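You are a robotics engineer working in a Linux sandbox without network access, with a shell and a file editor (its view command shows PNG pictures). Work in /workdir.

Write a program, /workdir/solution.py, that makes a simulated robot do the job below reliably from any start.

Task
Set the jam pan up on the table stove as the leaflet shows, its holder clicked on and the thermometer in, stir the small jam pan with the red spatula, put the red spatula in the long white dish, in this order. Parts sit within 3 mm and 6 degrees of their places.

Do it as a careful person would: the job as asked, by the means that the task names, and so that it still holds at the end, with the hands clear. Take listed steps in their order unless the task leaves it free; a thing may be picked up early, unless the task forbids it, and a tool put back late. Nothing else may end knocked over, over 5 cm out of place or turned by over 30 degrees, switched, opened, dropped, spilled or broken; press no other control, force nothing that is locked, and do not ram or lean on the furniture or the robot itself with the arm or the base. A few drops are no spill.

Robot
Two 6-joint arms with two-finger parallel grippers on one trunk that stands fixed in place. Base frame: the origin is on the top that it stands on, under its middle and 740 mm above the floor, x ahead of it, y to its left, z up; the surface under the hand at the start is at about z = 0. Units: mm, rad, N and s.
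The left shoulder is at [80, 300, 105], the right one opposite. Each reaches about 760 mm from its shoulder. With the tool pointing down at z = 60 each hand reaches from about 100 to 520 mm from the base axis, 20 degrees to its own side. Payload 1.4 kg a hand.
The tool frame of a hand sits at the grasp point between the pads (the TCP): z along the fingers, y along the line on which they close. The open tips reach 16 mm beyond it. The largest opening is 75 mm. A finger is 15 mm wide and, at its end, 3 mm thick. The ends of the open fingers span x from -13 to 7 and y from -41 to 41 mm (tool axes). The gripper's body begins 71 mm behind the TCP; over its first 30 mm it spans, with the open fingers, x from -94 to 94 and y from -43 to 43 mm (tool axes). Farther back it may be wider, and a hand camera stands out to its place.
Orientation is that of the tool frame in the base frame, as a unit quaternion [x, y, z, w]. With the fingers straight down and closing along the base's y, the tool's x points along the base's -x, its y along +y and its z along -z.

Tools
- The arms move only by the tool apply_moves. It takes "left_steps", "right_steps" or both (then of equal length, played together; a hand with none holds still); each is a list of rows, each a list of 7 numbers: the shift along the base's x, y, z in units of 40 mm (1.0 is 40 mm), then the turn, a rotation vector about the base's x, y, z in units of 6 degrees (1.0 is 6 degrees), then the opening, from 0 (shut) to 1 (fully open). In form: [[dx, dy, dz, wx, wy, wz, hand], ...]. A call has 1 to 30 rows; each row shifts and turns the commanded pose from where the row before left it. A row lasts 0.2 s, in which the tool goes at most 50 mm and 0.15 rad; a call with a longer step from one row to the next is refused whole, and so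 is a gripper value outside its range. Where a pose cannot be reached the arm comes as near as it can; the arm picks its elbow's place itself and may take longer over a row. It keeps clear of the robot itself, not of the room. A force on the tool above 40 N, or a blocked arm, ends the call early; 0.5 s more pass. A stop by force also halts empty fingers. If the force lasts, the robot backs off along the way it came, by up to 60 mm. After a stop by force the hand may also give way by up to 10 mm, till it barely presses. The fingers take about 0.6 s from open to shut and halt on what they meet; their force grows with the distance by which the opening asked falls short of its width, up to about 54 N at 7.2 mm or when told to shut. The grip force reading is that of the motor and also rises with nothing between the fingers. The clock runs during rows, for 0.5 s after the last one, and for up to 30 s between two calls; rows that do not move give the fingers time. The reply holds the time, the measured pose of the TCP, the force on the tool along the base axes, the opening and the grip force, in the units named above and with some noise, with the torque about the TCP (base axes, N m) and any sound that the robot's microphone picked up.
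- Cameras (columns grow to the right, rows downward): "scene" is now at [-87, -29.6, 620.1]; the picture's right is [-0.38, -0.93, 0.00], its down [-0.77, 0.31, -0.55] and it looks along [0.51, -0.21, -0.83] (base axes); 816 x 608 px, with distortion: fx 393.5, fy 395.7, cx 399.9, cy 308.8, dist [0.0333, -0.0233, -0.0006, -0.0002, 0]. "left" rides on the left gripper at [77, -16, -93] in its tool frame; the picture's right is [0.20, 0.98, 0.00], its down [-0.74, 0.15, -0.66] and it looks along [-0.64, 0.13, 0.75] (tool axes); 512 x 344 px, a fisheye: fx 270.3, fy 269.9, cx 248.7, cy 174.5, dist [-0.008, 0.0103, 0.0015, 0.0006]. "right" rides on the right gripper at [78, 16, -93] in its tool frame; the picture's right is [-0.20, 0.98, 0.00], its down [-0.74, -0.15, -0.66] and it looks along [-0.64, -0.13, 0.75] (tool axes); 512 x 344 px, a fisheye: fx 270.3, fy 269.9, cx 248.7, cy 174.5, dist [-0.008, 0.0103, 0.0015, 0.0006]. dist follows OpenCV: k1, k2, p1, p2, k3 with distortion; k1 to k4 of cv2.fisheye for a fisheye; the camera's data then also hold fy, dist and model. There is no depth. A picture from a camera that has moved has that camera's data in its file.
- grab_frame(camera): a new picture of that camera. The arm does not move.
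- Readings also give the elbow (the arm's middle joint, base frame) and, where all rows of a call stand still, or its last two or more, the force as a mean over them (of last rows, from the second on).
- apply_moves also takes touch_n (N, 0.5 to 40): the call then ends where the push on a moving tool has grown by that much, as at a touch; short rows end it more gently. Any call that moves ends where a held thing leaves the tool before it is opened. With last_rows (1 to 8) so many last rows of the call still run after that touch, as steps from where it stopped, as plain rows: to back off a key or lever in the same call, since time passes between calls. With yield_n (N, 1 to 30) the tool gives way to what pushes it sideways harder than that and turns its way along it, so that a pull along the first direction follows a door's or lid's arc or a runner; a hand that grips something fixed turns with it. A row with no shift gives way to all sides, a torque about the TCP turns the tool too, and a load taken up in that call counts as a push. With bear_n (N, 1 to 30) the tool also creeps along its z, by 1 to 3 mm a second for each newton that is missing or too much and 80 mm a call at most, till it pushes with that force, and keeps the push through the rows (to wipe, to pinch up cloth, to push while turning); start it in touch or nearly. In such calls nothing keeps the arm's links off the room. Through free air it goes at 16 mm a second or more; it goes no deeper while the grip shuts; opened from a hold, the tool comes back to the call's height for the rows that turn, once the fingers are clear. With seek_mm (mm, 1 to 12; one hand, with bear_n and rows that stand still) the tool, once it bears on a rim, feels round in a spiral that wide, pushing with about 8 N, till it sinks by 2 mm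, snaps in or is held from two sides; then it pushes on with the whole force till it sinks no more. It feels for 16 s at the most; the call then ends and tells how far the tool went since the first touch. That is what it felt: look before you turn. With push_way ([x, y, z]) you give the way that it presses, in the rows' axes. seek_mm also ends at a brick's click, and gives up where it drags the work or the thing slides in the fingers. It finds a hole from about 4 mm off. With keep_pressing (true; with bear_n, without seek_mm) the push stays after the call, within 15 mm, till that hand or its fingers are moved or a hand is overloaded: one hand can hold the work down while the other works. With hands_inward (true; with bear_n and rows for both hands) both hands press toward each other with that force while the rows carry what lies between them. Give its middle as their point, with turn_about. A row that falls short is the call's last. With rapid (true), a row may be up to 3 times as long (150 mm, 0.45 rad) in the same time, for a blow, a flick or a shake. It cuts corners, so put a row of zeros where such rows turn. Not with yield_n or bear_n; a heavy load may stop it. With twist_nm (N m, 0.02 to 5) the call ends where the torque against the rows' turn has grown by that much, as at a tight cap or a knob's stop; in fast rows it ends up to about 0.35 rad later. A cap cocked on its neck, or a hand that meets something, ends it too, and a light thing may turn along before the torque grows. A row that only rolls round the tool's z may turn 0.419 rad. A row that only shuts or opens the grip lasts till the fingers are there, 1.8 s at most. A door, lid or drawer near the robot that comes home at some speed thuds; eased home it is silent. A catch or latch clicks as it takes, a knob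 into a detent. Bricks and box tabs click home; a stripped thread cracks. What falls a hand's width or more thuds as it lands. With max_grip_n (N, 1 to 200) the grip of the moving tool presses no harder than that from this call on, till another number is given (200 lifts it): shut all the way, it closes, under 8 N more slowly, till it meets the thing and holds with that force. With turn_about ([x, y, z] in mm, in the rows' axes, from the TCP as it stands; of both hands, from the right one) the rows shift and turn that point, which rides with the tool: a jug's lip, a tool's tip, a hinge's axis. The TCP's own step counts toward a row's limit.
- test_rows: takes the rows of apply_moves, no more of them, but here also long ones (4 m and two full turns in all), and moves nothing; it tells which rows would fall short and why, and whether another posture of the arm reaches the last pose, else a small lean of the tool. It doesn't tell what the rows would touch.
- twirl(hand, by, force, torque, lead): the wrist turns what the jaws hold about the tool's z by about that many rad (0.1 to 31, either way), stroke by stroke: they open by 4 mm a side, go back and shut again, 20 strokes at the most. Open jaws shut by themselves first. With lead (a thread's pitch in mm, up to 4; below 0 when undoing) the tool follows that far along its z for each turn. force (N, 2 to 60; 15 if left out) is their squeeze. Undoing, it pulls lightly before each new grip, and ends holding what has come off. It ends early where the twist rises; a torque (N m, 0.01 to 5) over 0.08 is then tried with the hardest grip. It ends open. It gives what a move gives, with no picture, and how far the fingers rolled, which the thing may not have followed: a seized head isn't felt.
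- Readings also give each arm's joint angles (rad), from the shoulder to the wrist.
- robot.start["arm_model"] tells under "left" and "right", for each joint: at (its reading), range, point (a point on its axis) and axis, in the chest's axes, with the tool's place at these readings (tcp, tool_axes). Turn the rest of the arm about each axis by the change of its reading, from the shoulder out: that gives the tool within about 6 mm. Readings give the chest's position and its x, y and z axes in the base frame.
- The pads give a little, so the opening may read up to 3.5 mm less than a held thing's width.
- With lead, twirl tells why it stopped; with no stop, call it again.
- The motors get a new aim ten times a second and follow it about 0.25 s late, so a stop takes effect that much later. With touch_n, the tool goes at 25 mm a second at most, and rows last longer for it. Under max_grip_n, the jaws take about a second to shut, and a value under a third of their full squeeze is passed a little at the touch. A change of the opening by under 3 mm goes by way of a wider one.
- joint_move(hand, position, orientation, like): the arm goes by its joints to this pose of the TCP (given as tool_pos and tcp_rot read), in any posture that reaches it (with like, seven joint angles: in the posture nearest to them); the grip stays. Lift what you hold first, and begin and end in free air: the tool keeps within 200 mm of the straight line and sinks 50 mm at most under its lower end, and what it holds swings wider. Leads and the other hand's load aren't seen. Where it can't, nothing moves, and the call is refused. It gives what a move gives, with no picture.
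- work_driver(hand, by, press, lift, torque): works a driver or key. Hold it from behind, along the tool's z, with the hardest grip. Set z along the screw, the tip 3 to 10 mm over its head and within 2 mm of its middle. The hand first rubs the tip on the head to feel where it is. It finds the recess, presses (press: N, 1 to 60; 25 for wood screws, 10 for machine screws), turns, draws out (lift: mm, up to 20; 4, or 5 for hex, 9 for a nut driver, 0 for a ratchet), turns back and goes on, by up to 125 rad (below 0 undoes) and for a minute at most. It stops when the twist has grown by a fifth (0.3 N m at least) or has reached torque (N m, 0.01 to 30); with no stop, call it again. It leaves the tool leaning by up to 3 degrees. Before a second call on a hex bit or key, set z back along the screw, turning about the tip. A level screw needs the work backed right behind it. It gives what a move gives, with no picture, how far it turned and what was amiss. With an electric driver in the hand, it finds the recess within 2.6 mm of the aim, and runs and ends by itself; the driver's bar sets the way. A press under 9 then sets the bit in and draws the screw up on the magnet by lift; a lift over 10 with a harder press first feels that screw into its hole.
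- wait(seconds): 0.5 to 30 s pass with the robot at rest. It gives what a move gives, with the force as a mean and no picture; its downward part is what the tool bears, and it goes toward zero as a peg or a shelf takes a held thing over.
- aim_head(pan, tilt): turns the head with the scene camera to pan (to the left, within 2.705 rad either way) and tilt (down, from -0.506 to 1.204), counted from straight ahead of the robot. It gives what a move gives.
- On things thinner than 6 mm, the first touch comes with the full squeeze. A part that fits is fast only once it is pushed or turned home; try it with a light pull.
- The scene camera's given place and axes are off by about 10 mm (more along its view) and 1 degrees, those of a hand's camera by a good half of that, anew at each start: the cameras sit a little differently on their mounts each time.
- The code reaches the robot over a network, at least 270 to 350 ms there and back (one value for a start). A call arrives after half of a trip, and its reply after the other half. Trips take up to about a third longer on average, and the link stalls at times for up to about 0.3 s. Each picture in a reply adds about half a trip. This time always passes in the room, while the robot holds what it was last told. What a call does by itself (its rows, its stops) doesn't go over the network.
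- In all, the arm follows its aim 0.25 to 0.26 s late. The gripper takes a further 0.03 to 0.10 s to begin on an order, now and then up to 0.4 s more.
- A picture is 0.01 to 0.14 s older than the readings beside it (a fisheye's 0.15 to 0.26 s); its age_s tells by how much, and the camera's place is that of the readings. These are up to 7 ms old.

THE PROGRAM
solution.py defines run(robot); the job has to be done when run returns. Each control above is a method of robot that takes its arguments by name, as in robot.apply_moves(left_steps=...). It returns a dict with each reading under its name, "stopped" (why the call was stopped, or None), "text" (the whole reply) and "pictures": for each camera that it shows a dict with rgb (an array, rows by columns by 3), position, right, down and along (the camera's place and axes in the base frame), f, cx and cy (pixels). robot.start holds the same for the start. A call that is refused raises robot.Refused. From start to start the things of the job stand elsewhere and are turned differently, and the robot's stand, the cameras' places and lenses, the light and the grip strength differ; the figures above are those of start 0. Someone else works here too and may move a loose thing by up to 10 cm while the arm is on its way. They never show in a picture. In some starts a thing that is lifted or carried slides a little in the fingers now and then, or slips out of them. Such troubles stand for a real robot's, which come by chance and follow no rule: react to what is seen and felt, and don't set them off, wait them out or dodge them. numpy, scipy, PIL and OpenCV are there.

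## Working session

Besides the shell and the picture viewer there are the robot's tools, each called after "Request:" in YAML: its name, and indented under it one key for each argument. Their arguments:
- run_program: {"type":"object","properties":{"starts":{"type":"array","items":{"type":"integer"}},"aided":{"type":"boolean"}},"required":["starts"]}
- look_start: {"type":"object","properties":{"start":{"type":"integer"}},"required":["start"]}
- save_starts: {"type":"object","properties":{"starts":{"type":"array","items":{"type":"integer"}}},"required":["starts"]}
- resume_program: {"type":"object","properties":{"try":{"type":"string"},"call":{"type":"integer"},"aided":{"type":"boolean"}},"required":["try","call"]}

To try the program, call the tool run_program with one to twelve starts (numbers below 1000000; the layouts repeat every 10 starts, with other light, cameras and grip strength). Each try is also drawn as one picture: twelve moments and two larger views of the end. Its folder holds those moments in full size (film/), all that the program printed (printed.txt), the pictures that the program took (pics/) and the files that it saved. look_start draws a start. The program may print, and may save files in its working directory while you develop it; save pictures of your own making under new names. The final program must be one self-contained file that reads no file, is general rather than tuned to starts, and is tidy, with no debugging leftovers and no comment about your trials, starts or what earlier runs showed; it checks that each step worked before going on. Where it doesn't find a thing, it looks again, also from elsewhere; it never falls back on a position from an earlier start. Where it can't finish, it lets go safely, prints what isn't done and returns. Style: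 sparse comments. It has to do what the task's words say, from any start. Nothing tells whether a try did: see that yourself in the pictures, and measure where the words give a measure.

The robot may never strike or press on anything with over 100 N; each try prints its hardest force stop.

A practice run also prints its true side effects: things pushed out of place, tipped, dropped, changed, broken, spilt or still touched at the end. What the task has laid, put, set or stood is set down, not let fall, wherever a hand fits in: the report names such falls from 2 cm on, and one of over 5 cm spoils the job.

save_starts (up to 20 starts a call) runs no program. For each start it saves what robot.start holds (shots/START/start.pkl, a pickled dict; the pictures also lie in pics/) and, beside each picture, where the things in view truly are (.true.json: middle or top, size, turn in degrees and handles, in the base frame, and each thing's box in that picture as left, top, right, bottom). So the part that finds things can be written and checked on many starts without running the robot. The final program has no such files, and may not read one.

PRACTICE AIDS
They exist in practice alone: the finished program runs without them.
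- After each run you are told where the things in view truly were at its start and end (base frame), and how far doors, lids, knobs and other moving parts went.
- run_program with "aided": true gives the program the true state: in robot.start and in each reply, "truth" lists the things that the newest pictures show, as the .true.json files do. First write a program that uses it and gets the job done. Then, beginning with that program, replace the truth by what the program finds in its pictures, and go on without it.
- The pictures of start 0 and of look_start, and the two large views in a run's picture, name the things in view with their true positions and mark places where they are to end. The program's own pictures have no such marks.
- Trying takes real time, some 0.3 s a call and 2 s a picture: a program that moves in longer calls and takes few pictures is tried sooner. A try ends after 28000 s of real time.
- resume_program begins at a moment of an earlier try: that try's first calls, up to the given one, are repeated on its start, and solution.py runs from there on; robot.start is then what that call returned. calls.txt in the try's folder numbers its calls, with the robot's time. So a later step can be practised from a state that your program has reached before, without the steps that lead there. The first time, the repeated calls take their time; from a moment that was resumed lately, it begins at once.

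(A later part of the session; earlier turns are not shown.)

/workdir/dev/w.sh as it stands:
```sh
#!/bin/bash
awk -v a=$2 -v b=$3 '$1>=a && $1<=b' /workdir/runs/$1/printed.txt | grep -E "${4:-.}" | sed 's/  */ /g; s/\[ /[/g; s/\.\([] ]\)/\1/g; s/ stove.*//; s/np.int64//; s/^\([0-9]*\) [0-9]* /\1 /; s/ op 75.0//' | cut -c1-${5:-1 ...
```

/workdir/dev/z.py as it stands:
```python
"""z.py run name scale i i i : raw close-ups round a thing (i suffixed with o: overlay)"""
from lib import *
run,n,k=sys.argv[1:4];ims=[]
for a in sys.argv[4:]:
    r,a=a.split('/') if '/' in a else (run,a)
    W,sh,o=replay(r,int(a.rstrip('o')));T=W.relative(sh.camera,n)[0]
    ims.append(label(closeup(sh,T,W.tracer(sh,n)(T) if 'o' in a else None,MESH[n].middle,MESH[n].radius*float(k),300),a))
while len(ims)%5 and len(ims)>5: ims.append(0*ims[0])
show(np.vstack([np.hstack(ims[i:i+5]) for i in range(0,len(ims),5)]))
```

```bash
cd /workdir/runs; ls -la 045_start82532 | head -20; tail -3 045_start82532/printed.txt; tail -3 045_start82532/calls.txt; free -m; cat /sys/fs/cgroup/memory.max /sys/fs/cgroup/memory.events /sys/fs/cgroup/memory.peak 2>/dev/null; dmesg 2>/dev/null | tail -5; df -h /workdir | tail -1; ls -la 045*/log.pkl | awk '{print $5/1e6,$9}'; grep -h "END cpu" 045*/printed.txt | tr '\n' ';'
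```

```text
total 22308
drwxr-xr-x   4 agent agent    4096 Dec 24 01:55 .
drwxr-xr-x 201 agent agent   12288 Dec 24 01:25 ..
-rw-r--r--   1 agent agent    6828 Jan  1  1970 calls.txt
drwxr-xr-x   2 agent agent    4096 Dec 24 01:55 film
-rw-r--r--   1 agent agent 1350685 Jan  1  1970 film.png
drwxr-xr-x   2 agent agent   12288 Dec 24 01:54 pics
-rw-r--r--   1 agent agent   25093 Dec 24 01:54 printed.txt
-rw-r--r--   1 agent agent  112887 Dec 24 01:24 solution.py
-rw-r--r--   1 agent agent 3039882 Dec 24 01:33 state_crown.pkl
-rw-r--r--   1 agent agent 3039879 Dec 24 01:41 state_holder.pkl
-rw-r--r--   1 agent agent 3039876 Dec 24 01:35 state_lid.pkl
-rw-r--r--   1 agent agent 3039885 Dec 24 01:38 state_pan.pkl
-rw-r--r--   1 agent agent 3039875 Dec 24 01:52 state_stir.pkl
-rw-r--r--   1 agent agent 3039884 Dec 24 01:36 state_support.pkl
-rw-r--r--   1 agent agent 3039880 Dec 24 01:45 state_thermometer.pkl
295 611     go r 5 [372. -41. 331.] off [0.7 0.3 0.3] F [4. 2. 1.] op 36.0
296 611     see#129 left spatu 0.61/0.30 d4.1
296 611 PLAN spatula ('finish', 'left', np.int64(10))
294 608.8 s apply_moves
295 610.9 s apply_moves
296 611.3 s grab_frame
               total        used        free      shared  buff/cache   available
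Mem:            3984         362        3200          13         649        3622
Swap:              0           0           0
/dev/vda        252G  6.3G   75G   8% /
62 045_start104754/log.pkl
76.7605 045_start215865/log.pkl
60.3619 045_start326976/log.pkl
61.5352 045_start437087/log.pkl
66.447 045_start548198/log.pkl
66.5942 045_start60310/log.pkl
74.9719 045_start659209/log.pkl
67.1312 045_start71421/log.pkl
67.9567 045_start770314/log.pkl
61.7386 045_start881427/log.pkl
53.517 045_start93643/log.pkl
350 687 END cpu 165;464 900 END cpu 224;377 745 END cpu 169;342 681 END cpu 163;388 857 END cpu 222;403 806 END cpu 184;448 870 END cpu 207;361 683 END cpu 159;353 682 END cpu 169;395 779 END cpu 221;298 581 END cpu 168;
```

```bash
cd /workdir/dev; ./w.sh 045_start881427 184 400 "." 125
```

```text
184 see#82 scene pan --
184 SEATED pan True [0.3 -0.2 -0.2] [-0 0.1 0.1] TRUE [0.4 -0.2] yaw 0 tilt 0 z [92.0, 167.0]
184 STATE thermometer cpu 121
184 PLAN thermometer ('take', 'right', (19))
185 go l 8 [317 133 256] off [1.6 -2.7 1.4] F [4 -1 4]
186 go r 20 [286 -689 83] off [-1.2 -1.1 0.9] F [-2 6 -2] op 50.9
187 see#83 right therm 1.38/1.00 d5.5
188 go r 4 [297 -685 55] off [0.6 0.1 0.5] F [-1 -0 2] op 50.9
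189 see#84 right therm 1.33/1.00 d1.0
189 steer 2 calls [-0 -0.5 0.7 -0.6 -0.7 -0.5]
190 go r 3 [306 -685 31] off [0.5 0.5 -0.3] F [-2 1 1] op 50.9
191 see#85 right therm 1.12/1.00 d1.7
192 go r 5 [304 -686 31] off [-1.2 0.5 -0.1] F [-3 7 -2] op 50.9
193 go r 5 [306 -686 33] off [0.8 0.1 1.5] F [-3 7 -1] op 50.9
194 go r 5 [305 -686 31] off [-0.3 0.2 -0.1] F [-2 6 -1] op 50.9
195 see#86 right therm 1.16/1.00 d1.0
195 steer 6 calls [-0.2 0.6 0.5 -0.1 -0.2 -0.1]
196 grip right (0, 25) 27.6 21.6
197 go r 5 [304 -685 57] off [-0.7 1.5 -4.1] F [-1 0 -3] op 27.6
198 see#87 right therm 1.02/0.69 d1.8
198 PLAN thermometer ('pass', 'right', (317))
199 go l 8 [438 233 274] off [-2.6 -0.6 -2.1] F [2 -0 1]
200 TEXT stopped in row 8 (right hand): the held thing left the tool; the commanded pose is now the measured one stopped in r
200 TROUBLE the right arm stopped in row 8 (right hand): the held thing left the tool; the commanded pose is now the measured
201 grip right (0, 25) 0.0 0.1
202 grip right (np.float64(48.7),) 48.5 0.2
203 go r 5 [396 -564 178] off [-1.7 -6.2 -6.6] F [1 1 -2] op 48.5
204 go l 6 [366 257 202] off [2.4 2.6 2.5] F [4 1 3]
205 go r 7 [336 -635 114] off [3.5 1.4 -4.2] F [-0 -1 2]
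208 see#90 scene therm 1.00/0.37 d19.2
208 see#90 left therm --
208 see#90 right therm 1.35/0.85 d2.8
208 FOUND thermometer [262.4 -658.8 22.7 -65.6 74.8 -75 ]
208 PLAN thermometer ('take', 'right', (20))
209 go r 3 [314 -667 88] off [0.4 -1.8 2.8] F [-3 6 -2] op 50.9
210 see#91 right therm 1.30/1.00 d5.4 spatu 1.01/0.54 d1.8 dish 1.02/0.75 d4.2
211 go r 4 [329 -668 60] off [0.9 -1 0.9] F [-4 6 -2] op 50.9
212 see#92 right therm 1.20/1.00 d0.5
212 steer 2 calls [1.5 0.5 0.8 -0.1 0.3 -0.5]
213 go r 3 [334 -670 48] off [2.1 -2.5 2.3] F [0 -1 2] op 50.9
214 go r 3 [338 -671 33] off [2.4 -2.3 1.8] F [-1 0 1] op 50.9
215 go r 5 [337 -669 35] off [1.4 -1 -0.8] F [-3 4 -2] op 50.9
216 go r 5 [337 -670 38] off [1.6 -1.3 2.1] F [-4 6 -1] op 50.9
217 go r 5 [335 -669 34] off [-0.2 -0.8 -1.8] F [-4 5 -1] op 50.9
218 see#93 right therm 1.02/1.00 d1.1
219 go r 5 [336 -667 34] off [0.5 0.6 -2.1] F [-5 4 -1] op 50.9
220 see#94 right therm 1.00/1.00 d0.8
220 steer 6 calls [-0.1 -1.3 -2.3 0.5 -0.3 -0.1]
221 grip right (0, 25) 27.4 20.9
222 go r 5 [337 -668 64] off [0.7 -1.3 -0.8] F [-2 0 -2] op 27.4
223 see#95 right therm 1.01/0.69 d2.2
223 PLAN thermometer ('pass', 'right', (316))
224 go r 21 [276 1 246] off [-8.2 -7.6 -2 ] F [1 4 3] op 27.4
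225 go l 15 [332 81 271] off [-2.4 -0.1 -3.2] F [0 0 2] op 31.9
226 see#96 left therm 0.57/0.57 d5.5
227 go l 5 [341 51 273] off [-2.8 -0 -2.9] F [-3 2 -2] op 31.9
228 go l 5 [343 51 275] off [-0.8 -0.3 -0.5] F [-4 -0 -2] op 31.9
229 see#97 left therm 0.86/0.57 d2.5
230 go l 5 [343 50 276] off [0.8 -0.3 -1.4] F [-3 2 -2] op 31.9
231 see#98 left therm 0.91/0.58 d1.8
231 steer 5 calls [0.9 -1.2 -0.4 -1 0.3 -0.1]
232 go l 3 [349 26 279] off [-1.2 -0.2 0.9] F [-4 2 -2] op 31.9
233 go l 5 [350 27 277] off [-0.2 0.6 -0.2] F [-3 0 -1] op 31.9
234 see#99 left therm 0.92/0.57 d3.5
235 go l 5 [350 25 276] off [0.4 0.6 -0.5] F [-3 3 -2] op 31.9
236 see#100 left therm 0.92/0.58 d4.2
237 go l 5 [351 25 273] off [-0.2 -0.2 -1.8] F [-4 2 -3] op 31.9
238 see#101 left therm 0.80/0.58 d1.4
238 steer 7 calls [-0.3 -0.2 -0.2 -2.1 -0 0 ]
239 grip left (0, 25) 15.2 20.6
240 grip left (np.float64(32.0),) 31.9 0.1
241 go l 5 [335 65 286] off [0.6 0.5 2.8] F [4 -2 2] op 31.9
241 TROUBLE the thermometer is not where it was
242 grip right (0, 25) 27.6 22.0
243 see#102 right therm 0.59/0.71 d6.5
244 see#103 scene therm --
245 see#104 left therm 1.11/0.57 d3.2
245 PLAN thermometer ('pass', 'right', (317))
246 go l 11 [417 182 381] off [1 -1 1.7] F [-2 2 -5] op 31.9
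247 go r 7 [404 -131 349] off [-6.4 -7.4 -3.6] F [2 3 3] op 27.4
248 go l 12 [444 -56 379] off [-1.6 -1.6 -2.2] F [0 -0 2] op 31.9
249 see#105 left therm 0.51/0.58 d12.1
250 go l 5 [465 -80 386] off [1.9 1 -1.9] F [-5 4 -2] op 31.9
251 go l 5 [462 -84 384] off [-0.9 -2 -2.9] F [-5 4 -2] op 31.9
252 go l 5 [464 -81 387] off [0.7 0.9 0.4] F [-4 3 -2] op 31.9
253 see#106 left therm 0.72/0.56 d3.2
254 go l 5 [463 -83 386] off [0.1 -0.1 -1.3] F [-5 4 -3] op 31.9
255 see#107 left therm 0.64/0.56 d1.4
255 steer 6 calls [-0 -1.3 1.2 -0.4 0.5 -0.1]
256 go l 5 [473 -105 396] off [-0.1 0.7 0.3] F [-6 4 -2] op 31.9
257 see#108 left therm 0.56/0.51 d12.0
258 go l 2 [474 -110 396] off [-2.2 1.5 8.7] F [-6 4 -2] op 32.1
259 go l 2 [475 -114 396] off [-2.5 0.5 8.1] F [-6 5 -0] op 32.1
260 go l 2 [475 -114 395] off [-2.3 0.6 7 ] F [-1 1 2] op 32.1
261 go l 2 [475 -114 394] off [-2.2 0.6 6.1] F [-2 -0 4] op 32.1
262 see#109 left therm 0.51/0.51 d1.1
263 go l 1 [475 -115 392] off [-1.8 1.1 5.9] F [-7 3 -1] op 32.1
264 go l 1 [475 -115 392] off [-2.7 1 5.5] F [-0 -1 3] op 32.1
265 go l 1 [475 -115 389] off [-2.3 0.9 3.6] F [-0 0 4] op 32.1
266 go l 1 [476 -115 384] off [-1.4 1 1.6] F [1 0 4] op 32.1
267 see#110 left therm 0.72/0.56 d9.0
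268 go l 5 [475 -116 381] off [-0.8 -2.3 -3.2] F [-6 6 -1] op 32.1
269 go l 1 [476 -115 385] off [-0.2 -0.6 0.5] F [-5 1 -2] op 31.9
270 go l 5 [475 -114 385] off [-1.2 -0.2 -1.6] F [-8 3 -3] op 32.1
271 go l 5 [477 -114 385] off [0.7 -0.6 -1.6] F [-7 4 -3] op 32.1
272 see#111 left therm 0.67/0.55 d9.7
273 go l 5 [480 -118 386] off [-0.9 -0.7 1.9] F [-7 4 -2] op 32.1
274 go l 5 [480 -118 384] off [-0.9 0 -0.1] F [-7 4 -3] op 32.1
275 see#112 left therm 0.43/0.56 d2.9
276 go l 8 [464 -84 386] off [0.5 -0.5 -0.1] F [5 -3 1] op 31.9
276 steer 21 calls [9.5 12.3 33.2 -7.8 4.4 -4.5]
276 TROUBLE the left hand does not get to its aim
277 grip right (0, 25) 27.6 22.1
277 PLAN thermometer ('pass', 'right', (365))
278 go l 13 [393 189 429] off [-1.5 1.3 2.8] F [0 -0 -4] op 31.9
279 go r 10 [272 110 196] off [-5.9 0.9 8.2] F [0 -2 2] op 27.6
280 go l 8 [333 174 268] off [1.1 -0.5 1.4] F [1 -1 3] op 31.9
281 see#113 left therm 0.89/0.44 d5.2
282 go l 4 [350 159 247] off [-1 0.2 -0.7] F [-0 2 1] op 31.9
283 see#114 left therm 0.85/0.49 d1.4
283 steer 2 calls [0.2 1.4 2.1 -0.5 0.2 -0.1]
284 go l 4 [368 147 231] off [0.1 -0 0.5] F [-0 1 2] op 31.9
285 go l 5 [367 147 228] off [-0.9 0.1 -0.8] F [-4 -1 -3] op 31.9
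286 go l 5 [365 149 226] off [-0.2 -0.7 0.5] F [-4 0 -2] op 32.1
287 go l 5 [364 150 227] off [0.2 -1 0.8] F [-4 -2 -3] op 32.1
288 see#115 left therm 0.53/0.44 d2.9
289 go l 1 [363 152 228] off [0.6 -1.1 2.6] F [3 -2 3] op 32.1
290 go l 5 [362 153 228] off [0.2 -1.1 2 ] F [-4 -1 -3] op 32.1
291 go l 5 [361 154 227] off [0.5 -0.9 1.7] F [-3 -2 -3] op 32.1
292 go l 5 [361 155 226] off [1 -1 1.3] F [-4 -2 -3] op 32.1
293 see#116 left therm 0.51/0.43 d3.6
294 go l 2 [359 158 226] off [1.7 0 2 ] F [4 -0 3] op 32.1
295 go l 5 [358 158 225] off [0.3 -0.2 -0.3] F [-2 -1 -2] op 32.1
296 see#117 left therm 0.55/0.44 d6.5
297 go l 2 [358 157 223] off [-0.2 -4.1 3 ] F [0 -3 3] op 32.1
298 go l 1 [358 160 219] off [0.2 -2.3 1.7] F [2 -2 4] op 32.1
299 go l 1 [356 162 219] off [-0.3 -1.3 1.3] F [3 -4 2] op 32.1
300 go l 5 [355 164 216] off [-0.7 -0.2 -0.6] F [-3 -2 -3] op 32.1
301 see#118 left therm 0.65/0.45 d5.2
302 go l 2 [355 165 215] off [-0.3 -1.1 2.9] F [-2 -2 -3] op 32.1
303 go l 5 [355 166 212] off [-0.3 0.2 -0.2] F [-3 -3 -2] op 32.1
304 see#119 left therm 0.60/0.44 d3.2
305 go l 5 [351 163 239] off [0.5 3.5 -7.5] F [0 1 -4] op 32.1
305 steer 22 calls [5.2 15.3 20.2 -2.8 0.1 -5.2]
305 TROUBLE the left hand does not get to its aim
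306 grip right (0, 25) 27.6 21.8
306 PLAN thermometer ('pass', 'right', (365))
307 go l 8 [267 298 296] off [-0.7 1.9 4.4] F [0 -2 -2] op 31.9
308 go r 12 [318 134 331] off [-4.4 -3.3 -5.7] F [2 -0 2] op 27.6
309 go l 14 [296 194 413] off [-1 -5.9 -4 ] F [-1 -0 2] op 31.9
310 see#120 left therm 0.72/0.49 d2.4
311 go l 4 [317 178 424] off [-1.6 -1.2 -2.5] F [-1 3 -4] op 32.1
312 go l 5 [319 177 425] off [-0.2 -0.7 -1.3] F [-2 1 -4] op 32.1
313 see#121 left therm 0.76/0.50 d2.8
313 steer 3 calls [-1.4 0.3 1 -0.7 0.7 -0.5]
314 go l 3 [336 160 436] off [-1.2 -0.9 2.1] F [-3 1 -4] op 32.1
315 go l 5 [340 160 433] off [1.4 0 -0.8] F [-3 0 -4] op 31.9
316 go l 5 [339 160 430] off [-0 -1 -0.9] F [-2 -1 -4] op 31.9
317 go l 5 [339 162 431] off [0.2 1 0.3] F [-2 0 -3] op 32.1
318 see#122 left therm --
318 steer 5 calls [1 -0.6 0.3 0.3 0.1 -0.2]
319 grip left (0, 25) 24.7 21.0
320 grip left (np.float64(32.0),) 31.7 0.0
321 go l 5 [307 193 420] off [-1.3 0.8 1.9] F [1 -3 2] op 31.7
321 TROUBLE the thermometer is not where it was
322 grip right (0, 25) 27.4 21.6
323 see#123 right therm --
324 see#124 scene therm 0.57/0.54 d36.2
325 see#125 left therm 0.64/0.37 d24.1
325 PLAN thermometer ('pass', 'right', (317))
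326 go l 12 [189 265 316] off [2.1 2.7 2.3] F [-1 0 -4] op 31.7
327 go r 6 [417 100 192] off [-1.3 -0.8 -15.2] F [-2 -5 0] op 27.4
328 go l 16 [426 163 231] off [-1.7 -4.1 -1.3] F [0 1 2] op 31.7
329 see#126 left therm --
330 see#127 scene therm 0.98/0.51 d1.3
331 go l 4 [447 145 239] off [0.1 0.2 -0.2] F [-4 -0 -0] op 31.7
332 see#128 left therm --
333 see#129 scene therm 0.93/0.45 d0.5
333 steer 3 calls [-0 0.4 0.1 0.5 0.2 0.4]
334 go l 3 [462 125 245] off [-1.4 -1.2 1.4] F [-4 2 0] op 31.7
335 go l 5 [464 124 245] off [-0.1 -0.4 1.2] F [-4 1 -1] op 31.7
336 go l 5 [464 124 243] off [-1.6 -0.4 0.3] F [-6 1 -0] op 31.7
337 go l 5 [465 124 243] off [-0.5 -0 0.8] F [-6 -1 0] op 31.7
338 see#130 left therm 0.53/0.47 d8.3
339 go l 2 [466 121 241] off [-4.1 -4.3 2.8] F [-3 1 -2] op 31.7
340 go l 2 [468 121 240] off [-3.9 -3 4.2] F [-2 -0 2] op 31.9
341 go l 1 [469 121 238] off [-3.6 -1.9 2.8] F [-6 -1 1] op 31.9
342 go l 1 [471 121 235] off [-1.7 -2.3 1.6] F [-3 -1 3] op 31.9
343 see#131 left therm 0.55/0.47 d3.1
344 go l 1 [471 121 232] off [-2.4 -3.7 1.6] F [-2 -2 4] op 31.9
345 go l 1 [473 122 231] off [-1.7 -3.1 2.7] F [-3 -3 3] op 31.9
346 go l 1 [473 124 229] off [-1.8 -2.4 3.1] F [-2 -2 3] op 31.9
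347 go l 1 [474 125 229] off [-0.6 -1.6 2.6] F [-2 -3 4] op 31.9
348 see#132 left therm --
349 go l 1 [474 128 225] off [-0.1 -0.9 -1 ] F [2 -4 1] op 31.9
350 go l 5 [476 133 223] off [2.1 1.6 -0.4] F [-7 -3 2] op 31.9
351 go l 5 [475 137 222] off [1.7 4.4 -2.3] F [-7 -2 2] op 31.7
352 go l 2 [479 132 221] off [4 4 -1.7] F [-6 1 1] op 31.7
353 see#133 left therm --
354 go l 2 [479 129 223] off [3.5 4.5 -0.2] F [-6 2 1] op 31.7
355 go l 2 [478 124 224] off [2.4 1.8 -0.9] F [-1 2 -2] op 31.7
356 go l 1 [477 123 223] off [1.5 0.9 -1.9] F [-1 1 -1] op 31.7
357 go l 5 [475 121 222] off [-1 -0.6 -3.7] F [-5 0 1] op 31.7
358 see#134 left therm --
359 go l 5 [449 143 236] off [1.7 -1.3 -3.2] F [4 -1 -0] op 31.7
359 steer 26 calls [9.5 14.2 31.4 -1.4 0.8 -2.3]
359 TROUBLE the left hand does not get to its aim
360 grip right (0, 25) 27.4 21.1
360 PLAN thermometer ('pass', 'right', (276))
361 go l 15 [403 285 236] off [-0.1 0 1.4] F [-3 1 -4] op 31.7
362 go r 9 [317 -107 345] off [-1.4 -6 1.7] F [2 3 1] op 27.4
363 go l 18 [338 -52 330] off [0.1 1.9 1.6] F [0 0 2] op 31.7
364 see#135 left therm 0.58/0.57 d25.3
365 go l 7 [345 -83 337] off [0 -1.1 -3.2] F [-4 3 -1] op 31.7
366 go l 5 [346 -83 341] off [0.8 -0.8 0.7] F [-4 2 -1] op 31.7
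367 see#136 left therm 0.60/0.62 d11.4
368 go l 2 [353 -84 346] off [0 0.4 0.4] F [-5 2 -1] op 31.7
369 see#137 left therm 0.63/0.60 d5.4
370 go l 1 [355 -85 346] off [-0.3 0 -1.7] F [-4 3 -1] op 31.7
371 see#138 left therm 0.65/0.61 d3.4
371 steer 7 calls [-2.4 -0.4 2.4 0.2 -0.6 0.3]
372 go l 4 [360 -108 362] off [-1.6 0.5 1.9] F [-4 4 -1] op 31.7
373 go l 1 [360 -111 361] off [-0.7 1.2 2.6] F [-5 4 -1] op 31.7
374 go l 5 [359 -113 361] off [-1.6 -0.9 1.9] F [-4 4 0] op 31.7
375 go l 5 [358 -112 360] off [-2.7 0.2 1.4] F [-6 3 -2] op 31.7
376 see#139 left therm --
377 go l 5 [359 -111 359] off [-1.3 1.1 1.2] F [-6 4 0] op 31.7
378 go l 5 [360 -113 359] off [-0.7 0.1 1 ] F [-5 5 -1] op 31.7
379 go l 5 [360 -113 358] off [-0.7 0.6 0.8] F [-6 2 -0] op 31.7
380 see#140 left therm --
380 steer 9 calls [0.1 1.4 0.2 0.1 -0 -0.1]
381 grip left (0, 25) 19.6 20.9
382 grip left (np.float64(32.0),) 32.7 1.0
383 go l 5 [354 -74 335] off [1.2 -0.4 -2 ] F [4 -4 -0] op 32.5
383 TROUBLE the thermometer is not where it was
384 grip right (0, 25) 27.4 21.6
385 see#141 right therm --
386 see#142 scene therm 0.67/0.52 d12.4
387 see#143 left therm 0.41/0.54 d3.4
387 PLAN thermometer ('pass', 'right', (276))
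388 go l 15 [435 246 285] off [2.7 0.7 0.3] F [-3 -2 -4] op 32.5
389 go r 14 [262 -99 310] off [-0.5 -2.8 -1.3] F [2 -4 -4] op 27.4
390 go l 14 [287 -43 293] off [-0.1 0.9 1.8] F [4 -1 -0] op 32.5
391 see#144 left therm --
392 see#145 scene therm --
393 see#146 right therm --
394 TEXT None the right forearm leant on something, up to 13 N
395 END cpu 221
```

```bash
cd /workdir/dev; python z.py 045_start881427 1 95 96 97 101 102 104 105 108 113
```

```text
Traceback (most recent call last):
  File "/workdir/dev/z.py", line 6, in <module>
    W,sh,o=replay(r,int(a.rstrip('o')));T=W.relative(sh.camera,n)[0]
                                          ~~~~~~~~~~^^^^^^^^^^^^^
  File "/workdir/src/p3_see.py", line 337, in relative
    (A, JA), (B, JB) = self.chain(frame), self.chain(name)
                                          ~~~~~~~~~~^^^^^^
  File "/workdir/src/p3_see.py", line 239, in chain
    T, J = self.chain(self.parent[name])
                      ~~~~~~~~~~~^^^^^^
KeyError: '1'
```

View /workdir/tmp/a.png

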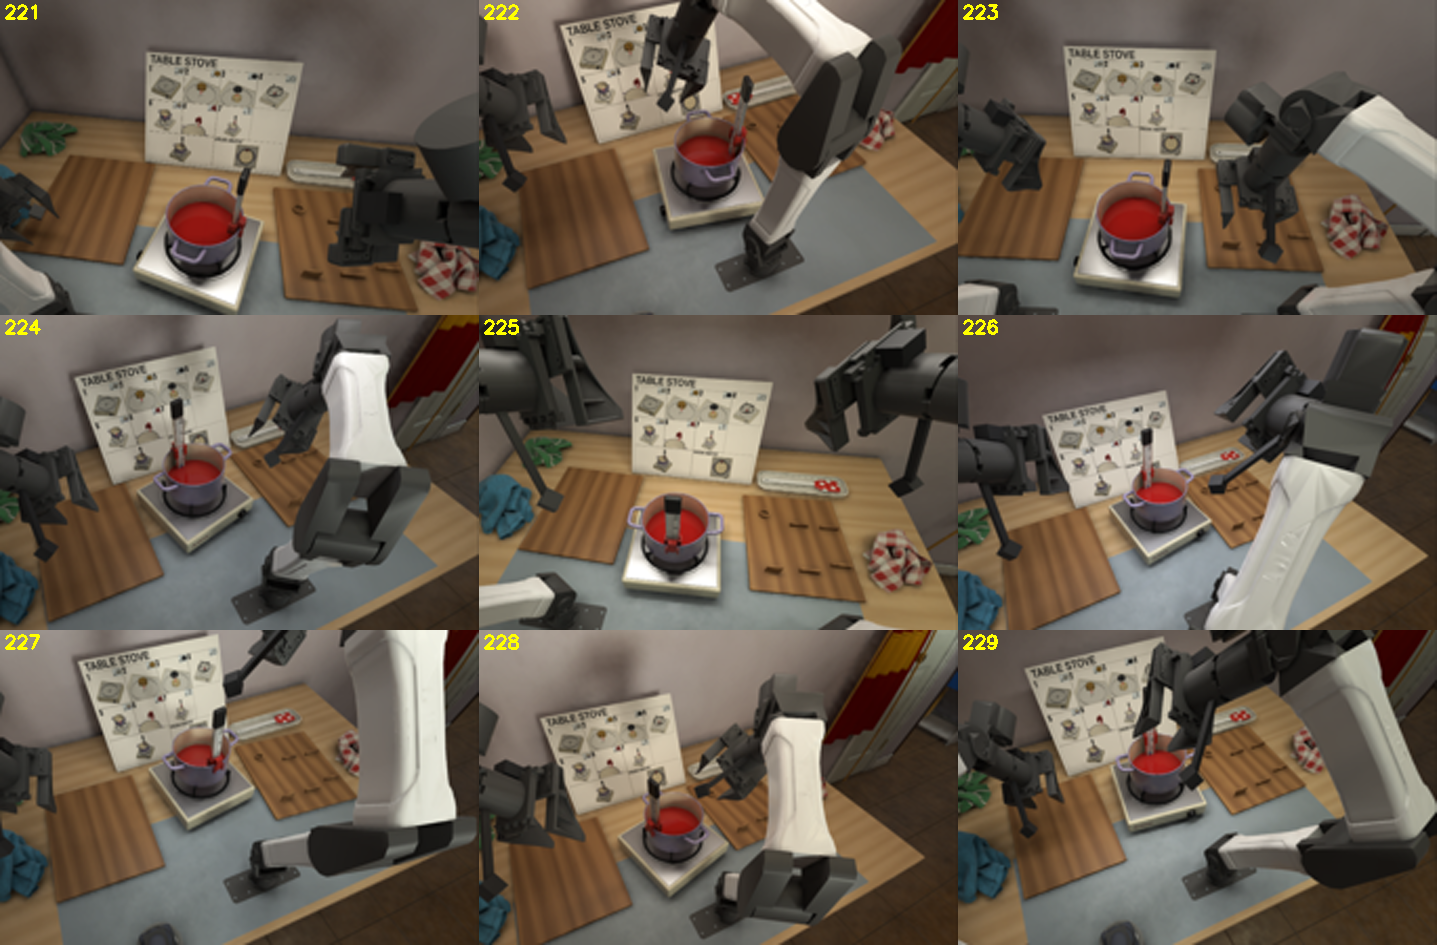

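```bash
cd /workdir; cat src/p3_see.py
```

```text
# Pictures

# Middle and width of each paint in log lightness and in Lab chroma over lightness.
PAINTS = {
    "black": ([3.1, 0.03, 0.11], [0.6, 0.2, 0.28]), "brass": ([3.9, 0.13, 0.67], [1.0, 0.24, 0.18]),
    "cream": ([4.15, -0.01, 0.18], [0.9, 0.1, 0.15]), "purple": ([3.95, 0.14, -0.02], [0.8, 0.11, 0.22]),
    "red": ([3.8, 0.76, 0.52], [0.9, 0.33, 0.28]), "steel": ([4.1, 0.02, 0.09], [0.8, 0.11, 0.18]),
    "white": ([4.35, 0.0, 0.12], [0.65, 0.09, 0.15])}
Fit = namedtuple("Fit", "T information score borders count share cover centre")


def tone(lab):
    light = np.maximum(lab[..., :1], 0) + 16
    return np.concatenate([np.log(light), lab[..., 1:] / light], -1)


def likeness(tones, middle, width):
    return 1 / (1 + np.sum(((tones - np.float32(middle)) / np.float32(width)) ** 2, -1) ** 2)


def white_balance(pictures):
    """Gains that bring the brightest pale spots of a camera's pictures to a standard off-white."""
    rgb = np.concatenate([cv2.blur(np.float32(picture["rgb"]), (3, 3))[::3, ::3].reshape(-1, 3)
                          for picture in pictures])
    rgb = rgb[(rgb.max(1) < 250) & (rgb.min(1) > 0.62 * rgb.max(1))]
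    return np.array([0.74, 0.72, 0.66]) / np.median(rgb[rgb[:, 1] >= np.percentile(rgb[:, 1], 92)], axis=0)


def behind(P, tris):
    """Which points a closed mesh hides; both are given in the camera's frame."""
    a, b, c = tris[:, 0], tris[:, 1], tris[:, 2]
    out = np.zeros(len(P), bool)
    rays = unit(tris.reshape(-1, 3))
    axis = unit(rays.min(0) + rays.max(0))
    widest = (rays @ axis).min()
    near = unit(P) @ axis >= (widest if widest > 0 else -1)
    if near.any():
        volume = np.sum(a * np.cross(b, c), 1)
        k = volume < -1e-3
        Q = np.float32(P[near] - 0.6 * unit(P[near]))
        u, v, w = (Q @ np.float32(np.cross(m[k], n[k]) / volume[k, None]).T for m, n in ((b, c), (c, a), (a, b)))
        out[near] = ((u >= 0) & (v >= 0) & (w >= 0) & (u + v + w > 1)).any(1)
    return out


def camera_pose(picture):
    axes = np.array([picture["right"], picture["down"], picture["along"]], float).T
    return pose(Rotation.from_matrix(axes).as_matrix(), picture["position"])


class Shot:
    """One picture with its lens, and what of the robot stands in its view."""

    def __init__(self, camera, picture, gains):
        self.camera, self.T, self.q = camera, camera_pose(picture), {}
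        rgb = np.float32(picture["rgb"] * gains).clip(0, 1)
        self.lab = cv2.GaussianBlur(cv2.cvtColor(rgb, cv2.COLOR_RGB2Lab), (0, 0), 0.6)
        self.f = np.array([picture["f"], picture.get("fy", picture["f"])], float)
        self.c = np.array([picture["cx"], picture["cy"]], float)
        self.k = np.r_[np.asarray(picture.get("dist", []), float), np.zeros(5)][:5]
        self.fisheye = picture.get("model") == "fisheye"
        self.size = np.array(self.lab.shape[1::-1])
        self.gripper = np.zeros(self.lab.shape[:2], np.uint8)
        self.robot_tris, self.balls = [], np.zeros((0, 4))

    def lens(self, P):
        k = self.k
        if self.fisheye:
            r = np.hypot(P[..., 0], P[..., 1]) + 1e-9
            t = np.arctan2(r, P[..., 2])
            s = np.minimum(t, 1.3) ** 2
            u = P[..., :2] * (t * (1 + s * (k[0] + s * (k[1] + s * (k[2] + s * k[3])))) / r)[..., None]
        else:
            x, y = (P[..., i] / np.maximum(P[..., 2], 1e-3) for i in (0, 1))
            s = np.minimum(x * x + y * y, 2.5)
            g = 1 + s * (k[0] + s * (k[1] + s * k[4]))
            u = np.stack([x * g + 2 * k[2] * x * y + k[3] * (s + 2 * x * x),
                          y * g + 2 * k[3] * x * y + k[2] * (s + 2 * y * y)], -1)
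        return u * self.f + self.c

    def inside(self, P, border=4):
        uv = self.lens(P)
        ok = (P[..., 2] > 20) & (uv > border).all(-1) & (uv < self.size - 1 - border).all(-1)
        return ok & (norm(uv - self.c, axis=-1) < (284 - border if self.fisheye else 1.4 * self.f[0]))

    def under_gripper(self, uv):
        u, v = np.moveaxis(np.clip(np.rint(uv), 0, self.size - 1).astype(int), -1, 0)
        return self.gripper[v, u] > 0

    def under_arm(self, P):
        centres, radii = self.balls[:, :3], self.balls[:, 3] + 6
        along = unit(P) @ centres.T
        return ((np.sum(centres ** 2, 1) - along ** 2 < radii ** 2) & (along > radii)
                & (along < norm(P, axis=-1, keepdims=True))).any(-1)


class Outline:
    """The visible edge points of a mesh at the pose T in the camera's frame."""

    def __init__(self, shot, mesh, T, screens=(), most=500, near=False):
        P, D, N, paints = mesh.edge_points(inv(T)[:3, 3], 2.5 / shot.f[0], most)
        Q = xf(T, P)
        k = np.flatnonzero(~behind(Q, xf(T, mesh.tris)))
        facing = paints[k]
        k = k[shot.inside(Q[k])]
        k = k[~shot.under_arm(Q[k])]
        k = k[~(shot.under_gripper(shot.lens(Q[k])) & ((paints[k] == "black") | (norm(Q[k], axis=1) > 140)))]
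        for tris in screens:
            k = k[~behind(Q[k], tris)]
        self.shot, self.count, self.share = shot, len(k), len(k) / max(len(facing), 1)
        self.coats = [paints[k] == coat for coat in mesh.coats]
        self.cover = min(np.sum(paints[k] == coat) / max(np.sum(facing == coat), 1) for coat in mesh.coats)
        self.P, self.paints, self.rim, self.range = P[k], paints[k], N[k].any(1), norm(Q[k], axis=1)
        self.uv = shot.lens(Q[k])
        slope = np.stack([(shot.lens(Q[k] + 0.01 * axis) - self.uv) / 0.01 for axis in T[:3, :3].T], -1)
        along = unit(np.einsum("ijk,ik->ij", slope, D[k]))
        normal = along[:, ::-1] * [-1, 1]
        g = np.einsum("ij,ijk->ik", normal, slope)
        outward = np.where(np.sum(g * N[k], 1) < 0, -1, 1)[:, None]
        self.along, self.normal, self.J = along, normal * outward, np.c_[g, np.cross(self.P, g)] * outward

    def scan(self, reach):
        """Contrast, likeness to the wanted edge and lightness at each half pixel across each point."""
        at = self.uv[:, None] + np.arange(-reach - 2, reach + 2.1, 0.5)[:, None] * self.normal[:, None]
        a, b, c = (cv2.remap(self.shot.lab, np.float32(at + side * self.along[:, None]), None, cv2.INTER_CUBIC,
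                             borderMode=cv2.BORDER_REPLICATE) for side in (-1.2, 0, 1.2))
        lab, askew = (a + b + c) / 3, np.sum((a - c)[:, 4:-4] ** 2, 2)
        contrast = norm(lab[:, 6:-2] + lab[:, 5:-3] - lab[:, 3:-5] - lab[:, 2:-6], axis=2) / 3
        like = self.likeness(lab)
        within, without = like[:, :-8], like[:, 8:]
        match = np.where(self.rim[:, None], within * (1 - 0.4 * without), np.maximum(within, without))
        contrast[self.shot.under_gripper(at[:, 4:-4]) & (self.range[:, None] > 140)] = 0
        return contrast, contrast ** 2 / (contrast ** 2 + askew + 2.5) * (0.3 + 0.7 * match), lab[..., 0]

    def borders(self):
        """How clearly each main paint ends at the silhouette."""
        at = self.uv[:, None] + np.array([-3, -2, -1, 2.5, 4])[:, None] * self.normal[:, None]
        like = self.likeness(cv2.remap(self.shot.lab, np.float32(at), None, cv2.INTER_LINEAR))
        step = (like[:, :3].max(1) - like[:, 3:].mean(1)).clip(0.03)
        return [step[k].mean() for k in self.rim & self.coats if k.sum() > 0.06 * self.rim.sum()] or [0.03]

    def likeness(self, lab):
        return likeness(tone(lab), *np.moveaxis(np.array([PAINTS[paint] for paint in self.paints])[:, None], 2, 0))

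    def offsets(self, width):
        """How far the best nearby edge lies from each point, in pixels, and how good it is."""
        contrast, quality, light = self.scan(5)
        steps = np.arange(-4.5, 4.6, 0.5)
        a, b, c = contrast[:, :-2], contrast[:, 1:-1], contrast[:, 2:]
        quality = quality[:, 1:-1] * ((b >= a) & (b > c))
        best = np.argmax(quality * b ** 0.3 * np.exp(-0.5 * (steps / width) ** 2), 1)
        a, b, c, quality = (v[np.arange(self.count), best] for v in (a, b, c, quality))
        within, without = (light[np.arange(self.count), best + k] + 16 for k in (1, 9))
        bleed = 0.4 * self.shot.fisheye * (within - without) / (within + without)
        return steps[best] + np.clip(0.25 * (a - c) / np.minimum(a - 2 * b + c, -1e-6), -0.3, 0.3) - bleed, quality


def search(outline, scatter, penalty):
    """The twist, drawn from about scatter, that lays an outline best on the picture's edges."""
    root = np.linalg.cholesky(scatter)
    reach = int(min(3 * norm(outline.J @ root) / outline.count ** 0.5 + 3, 70))
    quality = outline.scan(reach)[1]
    keep = np.arange(0, outline.count, 1 + outline.count // 200)
    quality, J = quality[keep], outline.J[keep]
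    mean, rows = np.zeros(6), np.arange(len(keep))[:, None]
    for _ in range(6):
        blur = max(0.5 * norm(J @ root) / len(keep) ** 0.5, 0.5)
        soft = gaussian_filter1d(maximum_filter1d(quality, 2 * int(blur) + 1), blur)
        soft[:, [0, -1]] = soft.mean(1, keepdims=True)
        x = mean + RANDOM.normal(size=(900, 6)) @ root.T
        columns = np.clip(2 * (J @ x.T + reach) + 0.5, 0, 4 * reach).astype(int)
        best = x[np.argsort(penalty(x) - soft[rows, columns].mean(0))[:40]]
        mean, root = best.mean(0), np.linalg.cholesky(1.2 * np.cov(best.T) + 1e-6 * scatter)
    return mean


def align(trace, T0, cov):
    """Fits a pose near T0 to a picture; trace gives the outline for a pose."""
    T, scatter, prior = T0, cov, np.linalg.inv(cov)
    outline = trace(T)
    while outline.count >= 12 and np.sum(outline.J @ scatter * outline.J) > outline.count:
        x0 = six(inv(T0) @ T)
        T = T @ twist(search(outline, scatter, lambda x: 0.002 * np.sum((x + x0) @ prior * (x + x0), 1)))
        outline, scatter = trace(T), scatter * 0.12
    for width in (2.0, 1.2):
        if outline.count < 12:
            return None
        r, quality = outline.offsets(width)
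        sigma = np.hypot(0.4, 0.3 * outline.shot.f[0] / outline.range)
        x0, x = six(inv(T0) @ T), np.zeros(6)
        for _ in range(4):
            agree = 1 / (1 + ((r - outline.J @ x) / (width * sigma)) ** 2)
            weight = quality * agree / sigma ** 2 * 1.2 / outline.count ** 0.5
            information = outline.J.T @ (outline.J * weight[:, None])
            x = np.linalg.solve(information + prior, outline.J.T @ (weight * r) - prior @ x0)
        score = np.mean(quality * np.exp(-0.5 * ((r - outline.J @ x) / (2 * sigma)) ** 2))
        T = T @ twist(x)
        fit = Fit(T, information, score, outline.borders(), outline.count, outline.share, outline.cover,
                  outline.P.mean(0))
        outline = trace(T) if width > 1.5 else outline
    return fit


# What the robot believes

class World:
    """A tree of frames (cameras, arms, things) whose errors share one Kalman filter."""

    def __init__(self, start):
        names = ["scene camera", *MESH]
        names += [hand + part for hand in SIDE for part in ("", " base", " joints", " sag", " camera")]
        self.slot = {name: slice(6 * i, 6 * i + 6) for i, name in enumerate(names)}
        self.P = np.zeros((6 * len(names),) * 2)
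        self.local, self.parent, self.values = {}, {}, {}
        self.q, self.link_q, self.opening, self.force, self.gains = {}, {}, {}, {}, {}
        self.clicked, self.fallen = False, set()
        self.put("scene camera", camera_pose(start["pictures"]["scene"]), spread([8, 8, 14], 0.8))
        for hand in SIDE:
            self.q[hand] = self.link_q[hand] = read_joints(start, hand)
            self.opening[hand] = start[hand + "_opening"]
            for part, mean, deviation in ((" joints", [0, 0.5, 0.5, 0, 0, 0], [0.45, 0.7, 0.7, 2.6, 1.8, 2.6]),
                                          (" sag", [0, 0.04, 0, 0.3, 0.7, 0.5], [0.01, 0.04, 0.04, 0.2, 0.2, 0.3])):
                self.values[hand + part] = np.radians(mean)
                self.P[self.slot[hand + part], self.slot[hand + part]] = np.diag(np.radians(deviation) ** 2)
            self.put(hand + " base", turn(Y_AXIS, -DEG), spread([11, 3.5, 3], [0.25, 0.5, 0.05]))
            self.put(hand, np.eye(4), TOOL_NOISE, hand + " base")
            self.put(hand + " camera", MOUNT[hand], spread([4, 4, 8], 0.5), hand)

    def put(self, name, local, cov, parent=None):
        s = self.slot[name]
        self.local[name], self.parent[name] = local, parent
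        self.P[s], self.P[:, s] = 0, 0
        self.P[s, s] = cov

    def chain(self, name):
        """A frame's pose, and how its twist in the base frame depends on the filter's state."""
        if name is None:
            return np.eye(4), np.zeros((6, len(self.P)))
        T, J = self.chain(self.parent[name])
        if name in SIDE:
            frames = link_frames(name, self.posture(name))
            J[:, self.slot[name + " joints"]] = adjoint(T) @ joint_twists(name, frames)
            J[:, self.slot[name + " sag"]] = J[:, self.slot[name + " joints"]] * own_load(name, self.q[name])
            T = T @ frames[-1] @ TOOL_OFFSET
        T = T @ self.local[name]
        J[:, self.slot[name]] = adjoint(T)
        return T, J

    def __getitem__(self, name):
        if name in SIDE:
            return self.tool(name, self.posture(name))
        return self[self.parent[name]] @ self.local[name] if name else np.eye(4)

    def bend(self, hand, q):
        """How far the joints truly stand beyond their readings."""
        return self.values[hand + " joints"] + self.values[hand + " sag"] * own_load(hand, q)

    def posture(self, hand):
        return self.link_q[hand] + self.bend(hand, self.q[hand])

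    def tool(self, hand, q):
        return self.local[hand + " base"] @ fk(hand, q) @ TOOL_OFFSET @ self.local[hand]

    def reach(self, hand, T):
        """Postures for true tool poses, and their least distance to a limit (below 0: out of reach)."""
        q, room = ik(hand, inv(self.local[hand + " base"]) @ T @ inv(TOOL_OFFSET @ self.local[hand]))
        motors = q - self.values[hand + " joints"]
        return q, np.minimum(np.minimum(motors - Q_LOW, Q_HIGH - motors).min(-1), room / 100)

    def balls(self, hand, q, carried=np.zeros((0, 4))):
        return xf_balls(self.local[hand + " base"], arm_balls(hand, q, carried))

    def read(self, reply):
        for hand in SIDE:
            self.moved(hand, read_joints(reply, hand))
            self.opening[hand], self.force[hand] = reply[hand + "_opening"], np.array(reply[hand + "_force"])
        for sound in re.findall(r"\b(snap|pop)\b", reply["text"]):
            self.clicked = sound == "snap"

    def moved(self, hand, q):
        s, keep = self.slot[hand], np.exp(-np.abs(q - self.q[hand]).max() / 0.5)
        self.q[hand], self.link_q[hand] = q, np.clip(self.link_q[hand], q - BACKLASH, q + BACKLASH)
        self.local[hand] = twist(keep * six(self.local[hand]))
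        self.P[s] *= keep
        self.P[:, s] *= keep
        self.P[s, s] += (1 - keep ** 2) * TOOL_NOISE

    def things(self):
        return [name for name in MESH if name in self.local]

    def holder_of(self, name):
        return self.parent[name] if self.parent[name] in SIDE else None

    def riders(self, frame):
        """The things that move with a frame."""
        direct = [name for name in self.things() if self.parent[name] == frame]
        return direct + [name for child in direct for name in self.riders(child)]

    def middle(self, name):
        return xf(self[name], MESH[name].middle)[0]

    def neighbours(self, name):
        return [other for other in self.things() if other != name and not self.parent[other]
                and norm(self.middle(other) - self.middle(name)) < MESH[other].radius + MESH[name].radius]

    def looseness(self, name, mm, degrees):
        """A thing's own covariance for sliding on what it stands on, or between the fingers."""
        if self.parent[name] in SIDE:
            A, cov = adjoint(inv(self.local[name])), spread([mm, 0.3 * mm, mm], [0.5 * degrees, degrees, 0.5 * degrees])
        else:
            A = adjoint(inv(self[name]) @ pose(p=self.middle(name)))
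            height, tilt = np.minimum((7, 7) if name in self.fallen else PARTS[name].slack, (mm, degrees))
            cov = spread([mm, mm, height], [tilt, tilt, degrees])
        return A @ cov @ A.T

    def enter(self, name, T, mm, degrees, parent=None):
        self.put(name, inv(self[parent]) @ T, 0, parent)
        self.loosen(name, mm, degrees)

    def attach(self, name, parent, mm, degrees, change=np.eye(4)):
        """Lets a thing ride on another frame, with a change of pose in its own axes."""
        T, H, _ = self.relative(parent, name)
        F = np.eye(len(self.P))
        F[self.slot[name]] = adjoint(inv(change)) @ H
        self.local[name], self.parent[name], self.P = T @ change, parent, F @ self.P @ F.T
        self.loosen(name, mm, degrees)

    def drop(self, name):
        self.attach(name, None, 0, 0)
        self.fallen.add(name)

    def loosen(self, name, mm, degrees):
        self.P[self.slot[name], self.slot[name]] += self.looseness(name, mm, degrees)

    def relative(self, frame, name):
        """A thing's pose in a frame, how its own twist depends on the state, and that twist's covariance."""
        (A, JA), (B, JB) = self.chain(frame), self.chain(name)
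        H = adjoint(inv(B)) @ (JB - JA)
        return inv(A) @ B, H, H @ self.P @ H.T + spread(0.01, 0.001)

    def believe(self, shot, name, fit):
        """Takes in a fit, allowing for its bias along and across the line of sight."""
        ray, bias = (fit.centre if name in LONG else MESH[name].middle) - inv(fit.T)[:3, 3], spread(0, 0.15)
        bias[:3, :3] = 0.013 ** 2 * np.outer(ray, ray) + 0.0008 ** 2 * (ray @ ray) * np.eye(3)
        if name in LONG:
            axis, unseen = unit(np.cross(ray, UP)), 1.1 - fit.share
            for mode in (np.r_[0.08 * ray, 0, 0, 0], 0.2 * np.r_[np.cross(fit.centre, axis), axis]):
                bias += unseen ** 2 * np.outer(mode, mode)
        self.correct(shot.camera, name, fit.T, np.linalg.solve(np.eye(6) + fit.information @ bias, fit.information))

    def correct(self, frame, name, measured, information):
        for _ in range(3):
            T, H, S = self.relative(frame, name)
            error = six(inv(T) @ measured)
            weight = np.linalg.solve(np.eye(6) + information @ S, information)
            if error @ weight @ error < 30:
                break
            self.loosen(name, max(norm(error[:3]), 1), max(norm(error[3:]) / DEG, 1))
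        gain = self.P @ H.T @ weight
        self.P -= gain @ H @ self.P
        self.P = (self.P + self.P.T) / 2
        step = gain @ error
        for key in self.local:
            self.local[key] = self.local[key] @ twist(step[self.slot[key]])
        for key in self.values:
            self.values[key] = self.values[key] + step[self.slot[key]]

    def square_up(self, name):
        """A long thing that is held by its flat sides lies parallel to the pads."""
        roll = np.arcsin(self.local[name][1, 0] * np.sign(self.local[name][1, 1]) * 0.999)
        if abs(roll) < 0.5:
            self.correct(self.parent[name], name, self.local[name] @ turn(UP, -roll), np.diag([0, 0, 0, 0, 0, 1500]))

    def fingers(self, hand):
        return {side: shift(0, side * self.opening[hand] / 2) for side in FINGERS}

    def find_mount(self, hand, pictures):
        """Measures where a hand's camera sits from the outline of its open fingers."""
        mesh = Mesh(*((xf(T, FINGERS[side].tris.reshape(-1, 3)), np.arange(FINGERS[side].tris.size // 3).reshape(-1, 3),
                       "black") for side, T in self.fingers(hand).items()))
        mesh.sharp[:] = False
        cuff, A = Mesh(box(-80, 8, -70, 70, -130, -44, "black")), adjoint(MOUNT[hand])
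        fits = [align(lambda T: Outline(shot, mesh, T, [xf(T, cuff.tris)], 900), inv(MOUNT[hand]),
                      A @ spread([4, 4, 8], 0.4) @ A.T)
                for shot in 2 * [Shot(hand, picture, self.gains[hand]) for picture in pictures]]
        fit = max(filter(None, fits), key=lambda fit: fit.score)
        self.put(hand + " camera", inv(fit.T), spread(0.25, 0.08), hand)

    def shot(self, camera, picture, q=None):
        shot = Shot(camera + " camera", picture, self.gains[camera])
        shot.q = dict(q or self.q)
        self.recall(shot)
        view = inv(shot.T)
        for hand in SIDE:
            tool = view @ self[hand]
            tris = [xf(tool @ T, FINGERS[side].tris) for side, T in self.fingers(hand).items()]
            shot.robot_tris += tris
            balls = xf_balls(view, self.balls(hand, self.posture(hand)))
            shot.balls = np.r_[shot.balls, balls[:10] if hand == camera else balls]
            if hand == camera:
                for corners in np.concatenate(tris + [xf(tool, PALM.tris)]):
                    rim = np.concatenate(np.linspace(corners, np.roll(corners, -1, 0), 8, axis=1))
                    if (rim[:, 2] > 5).any():
                        cv2.fillPoly(shot.gripper, [np.int32(np.rint(shot.lens(rim[rim[:, 2] > 5])))], 1)
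                shot.gripper = cv2.dilate(shot.gripper, np.ones((7, 7), np.uint8))
        return shot

    def recall(self, shot):
        """Goes back to the arms' postures of an earlier picture."""
        for hand in SIDE:
            self.moved(hand, shot.q[hand])
        shot.T = self[shot.camera]
        return shot

    def screens(self, shot, name):
        view = inv(shot.T)
        return shot.robot_tris + [xf(view @ self[other], MESH[other].tris) for other in self.things() if other != name]

    def tracer(self, shot, name):
        screens = self.screens(shot, name)
        return lambda T: Outline(shot, MESH[name], T, screens)

    def measure(self, shot, name, wide=True):
        T, _, S = self.relative(shot.camera, name)
        trace = self.tracer(shot, name)
        fit = align(trace, T, 2 * S + self.looseness(name, 0.7, 0.7))
        hand = self.holder_of(name)
        snug = self.parent[name] in ("pan", "holder") or hand and (
            MESH[name].radius < 50 or name in LONG and shot.camera.startswith(hand))
        if wide and not snug and fit and fit.share > 0.3 and merit(name, fit) < 0.95:
            other = align(trace, T, 2 * S + self.looseness(name, 7, 5))
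            enough = 0.5 if hand and name in LONG else 0.3
            if merit(name, other) > max(merit(name, fit) + 0.13, 0.55) and other.share > enough:
                return other
        return fit

    def observe(self, shot, names=None):
        """Corrects the beliefs by a picture, beginning with what shows best; gives the fits that were believed."""
        names, seen = [name for name in dict.fromkeys(names or MESH) if name in self.local], {}
        for name in filter(self.holder_of, set(names) & set(LONG)):
            self.square_up(name)
        fits = {name: self.measure(shot, name) for name in names}
        order = sorted((name for name in names if fits[name]), key=lambda name: -evidence(name, fits[name]))
        for name in order:
            fit = self.measure(shot, name) if seen else fits[name]
            T, _, S = self.relative(shot.camera, name)
            doubt = np.trace(S[:3, :3]) ** 0.5
            least, share = (0.4, 0.25) if self.holder_of(name) else (np.interp(doubt, (3, 6), (0.42, 0.55)), 0.45)
            if merit(name, fit) > least and fit.share > min(0.15 + 2 * doubt / MESH[name].radius, share):
                self.loosen(name, 0.1, 0.1)
                self.believe(shot, name, fit)
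                seen[name], shot.T = fit, self[shot.camera]
        return seen


def merit(name, fit, pool=gmean):
    """How well a fit matches; about 1 where the thing truly is."""
    return fit.score * pool(fit.borders) ** 0.35 / PARTS[name].clarity if fit else 0.0


def evidence(name, fit):
    return (merit(name, fit) - 0.5) * (fit.count * fit.share) ** 0.5
```

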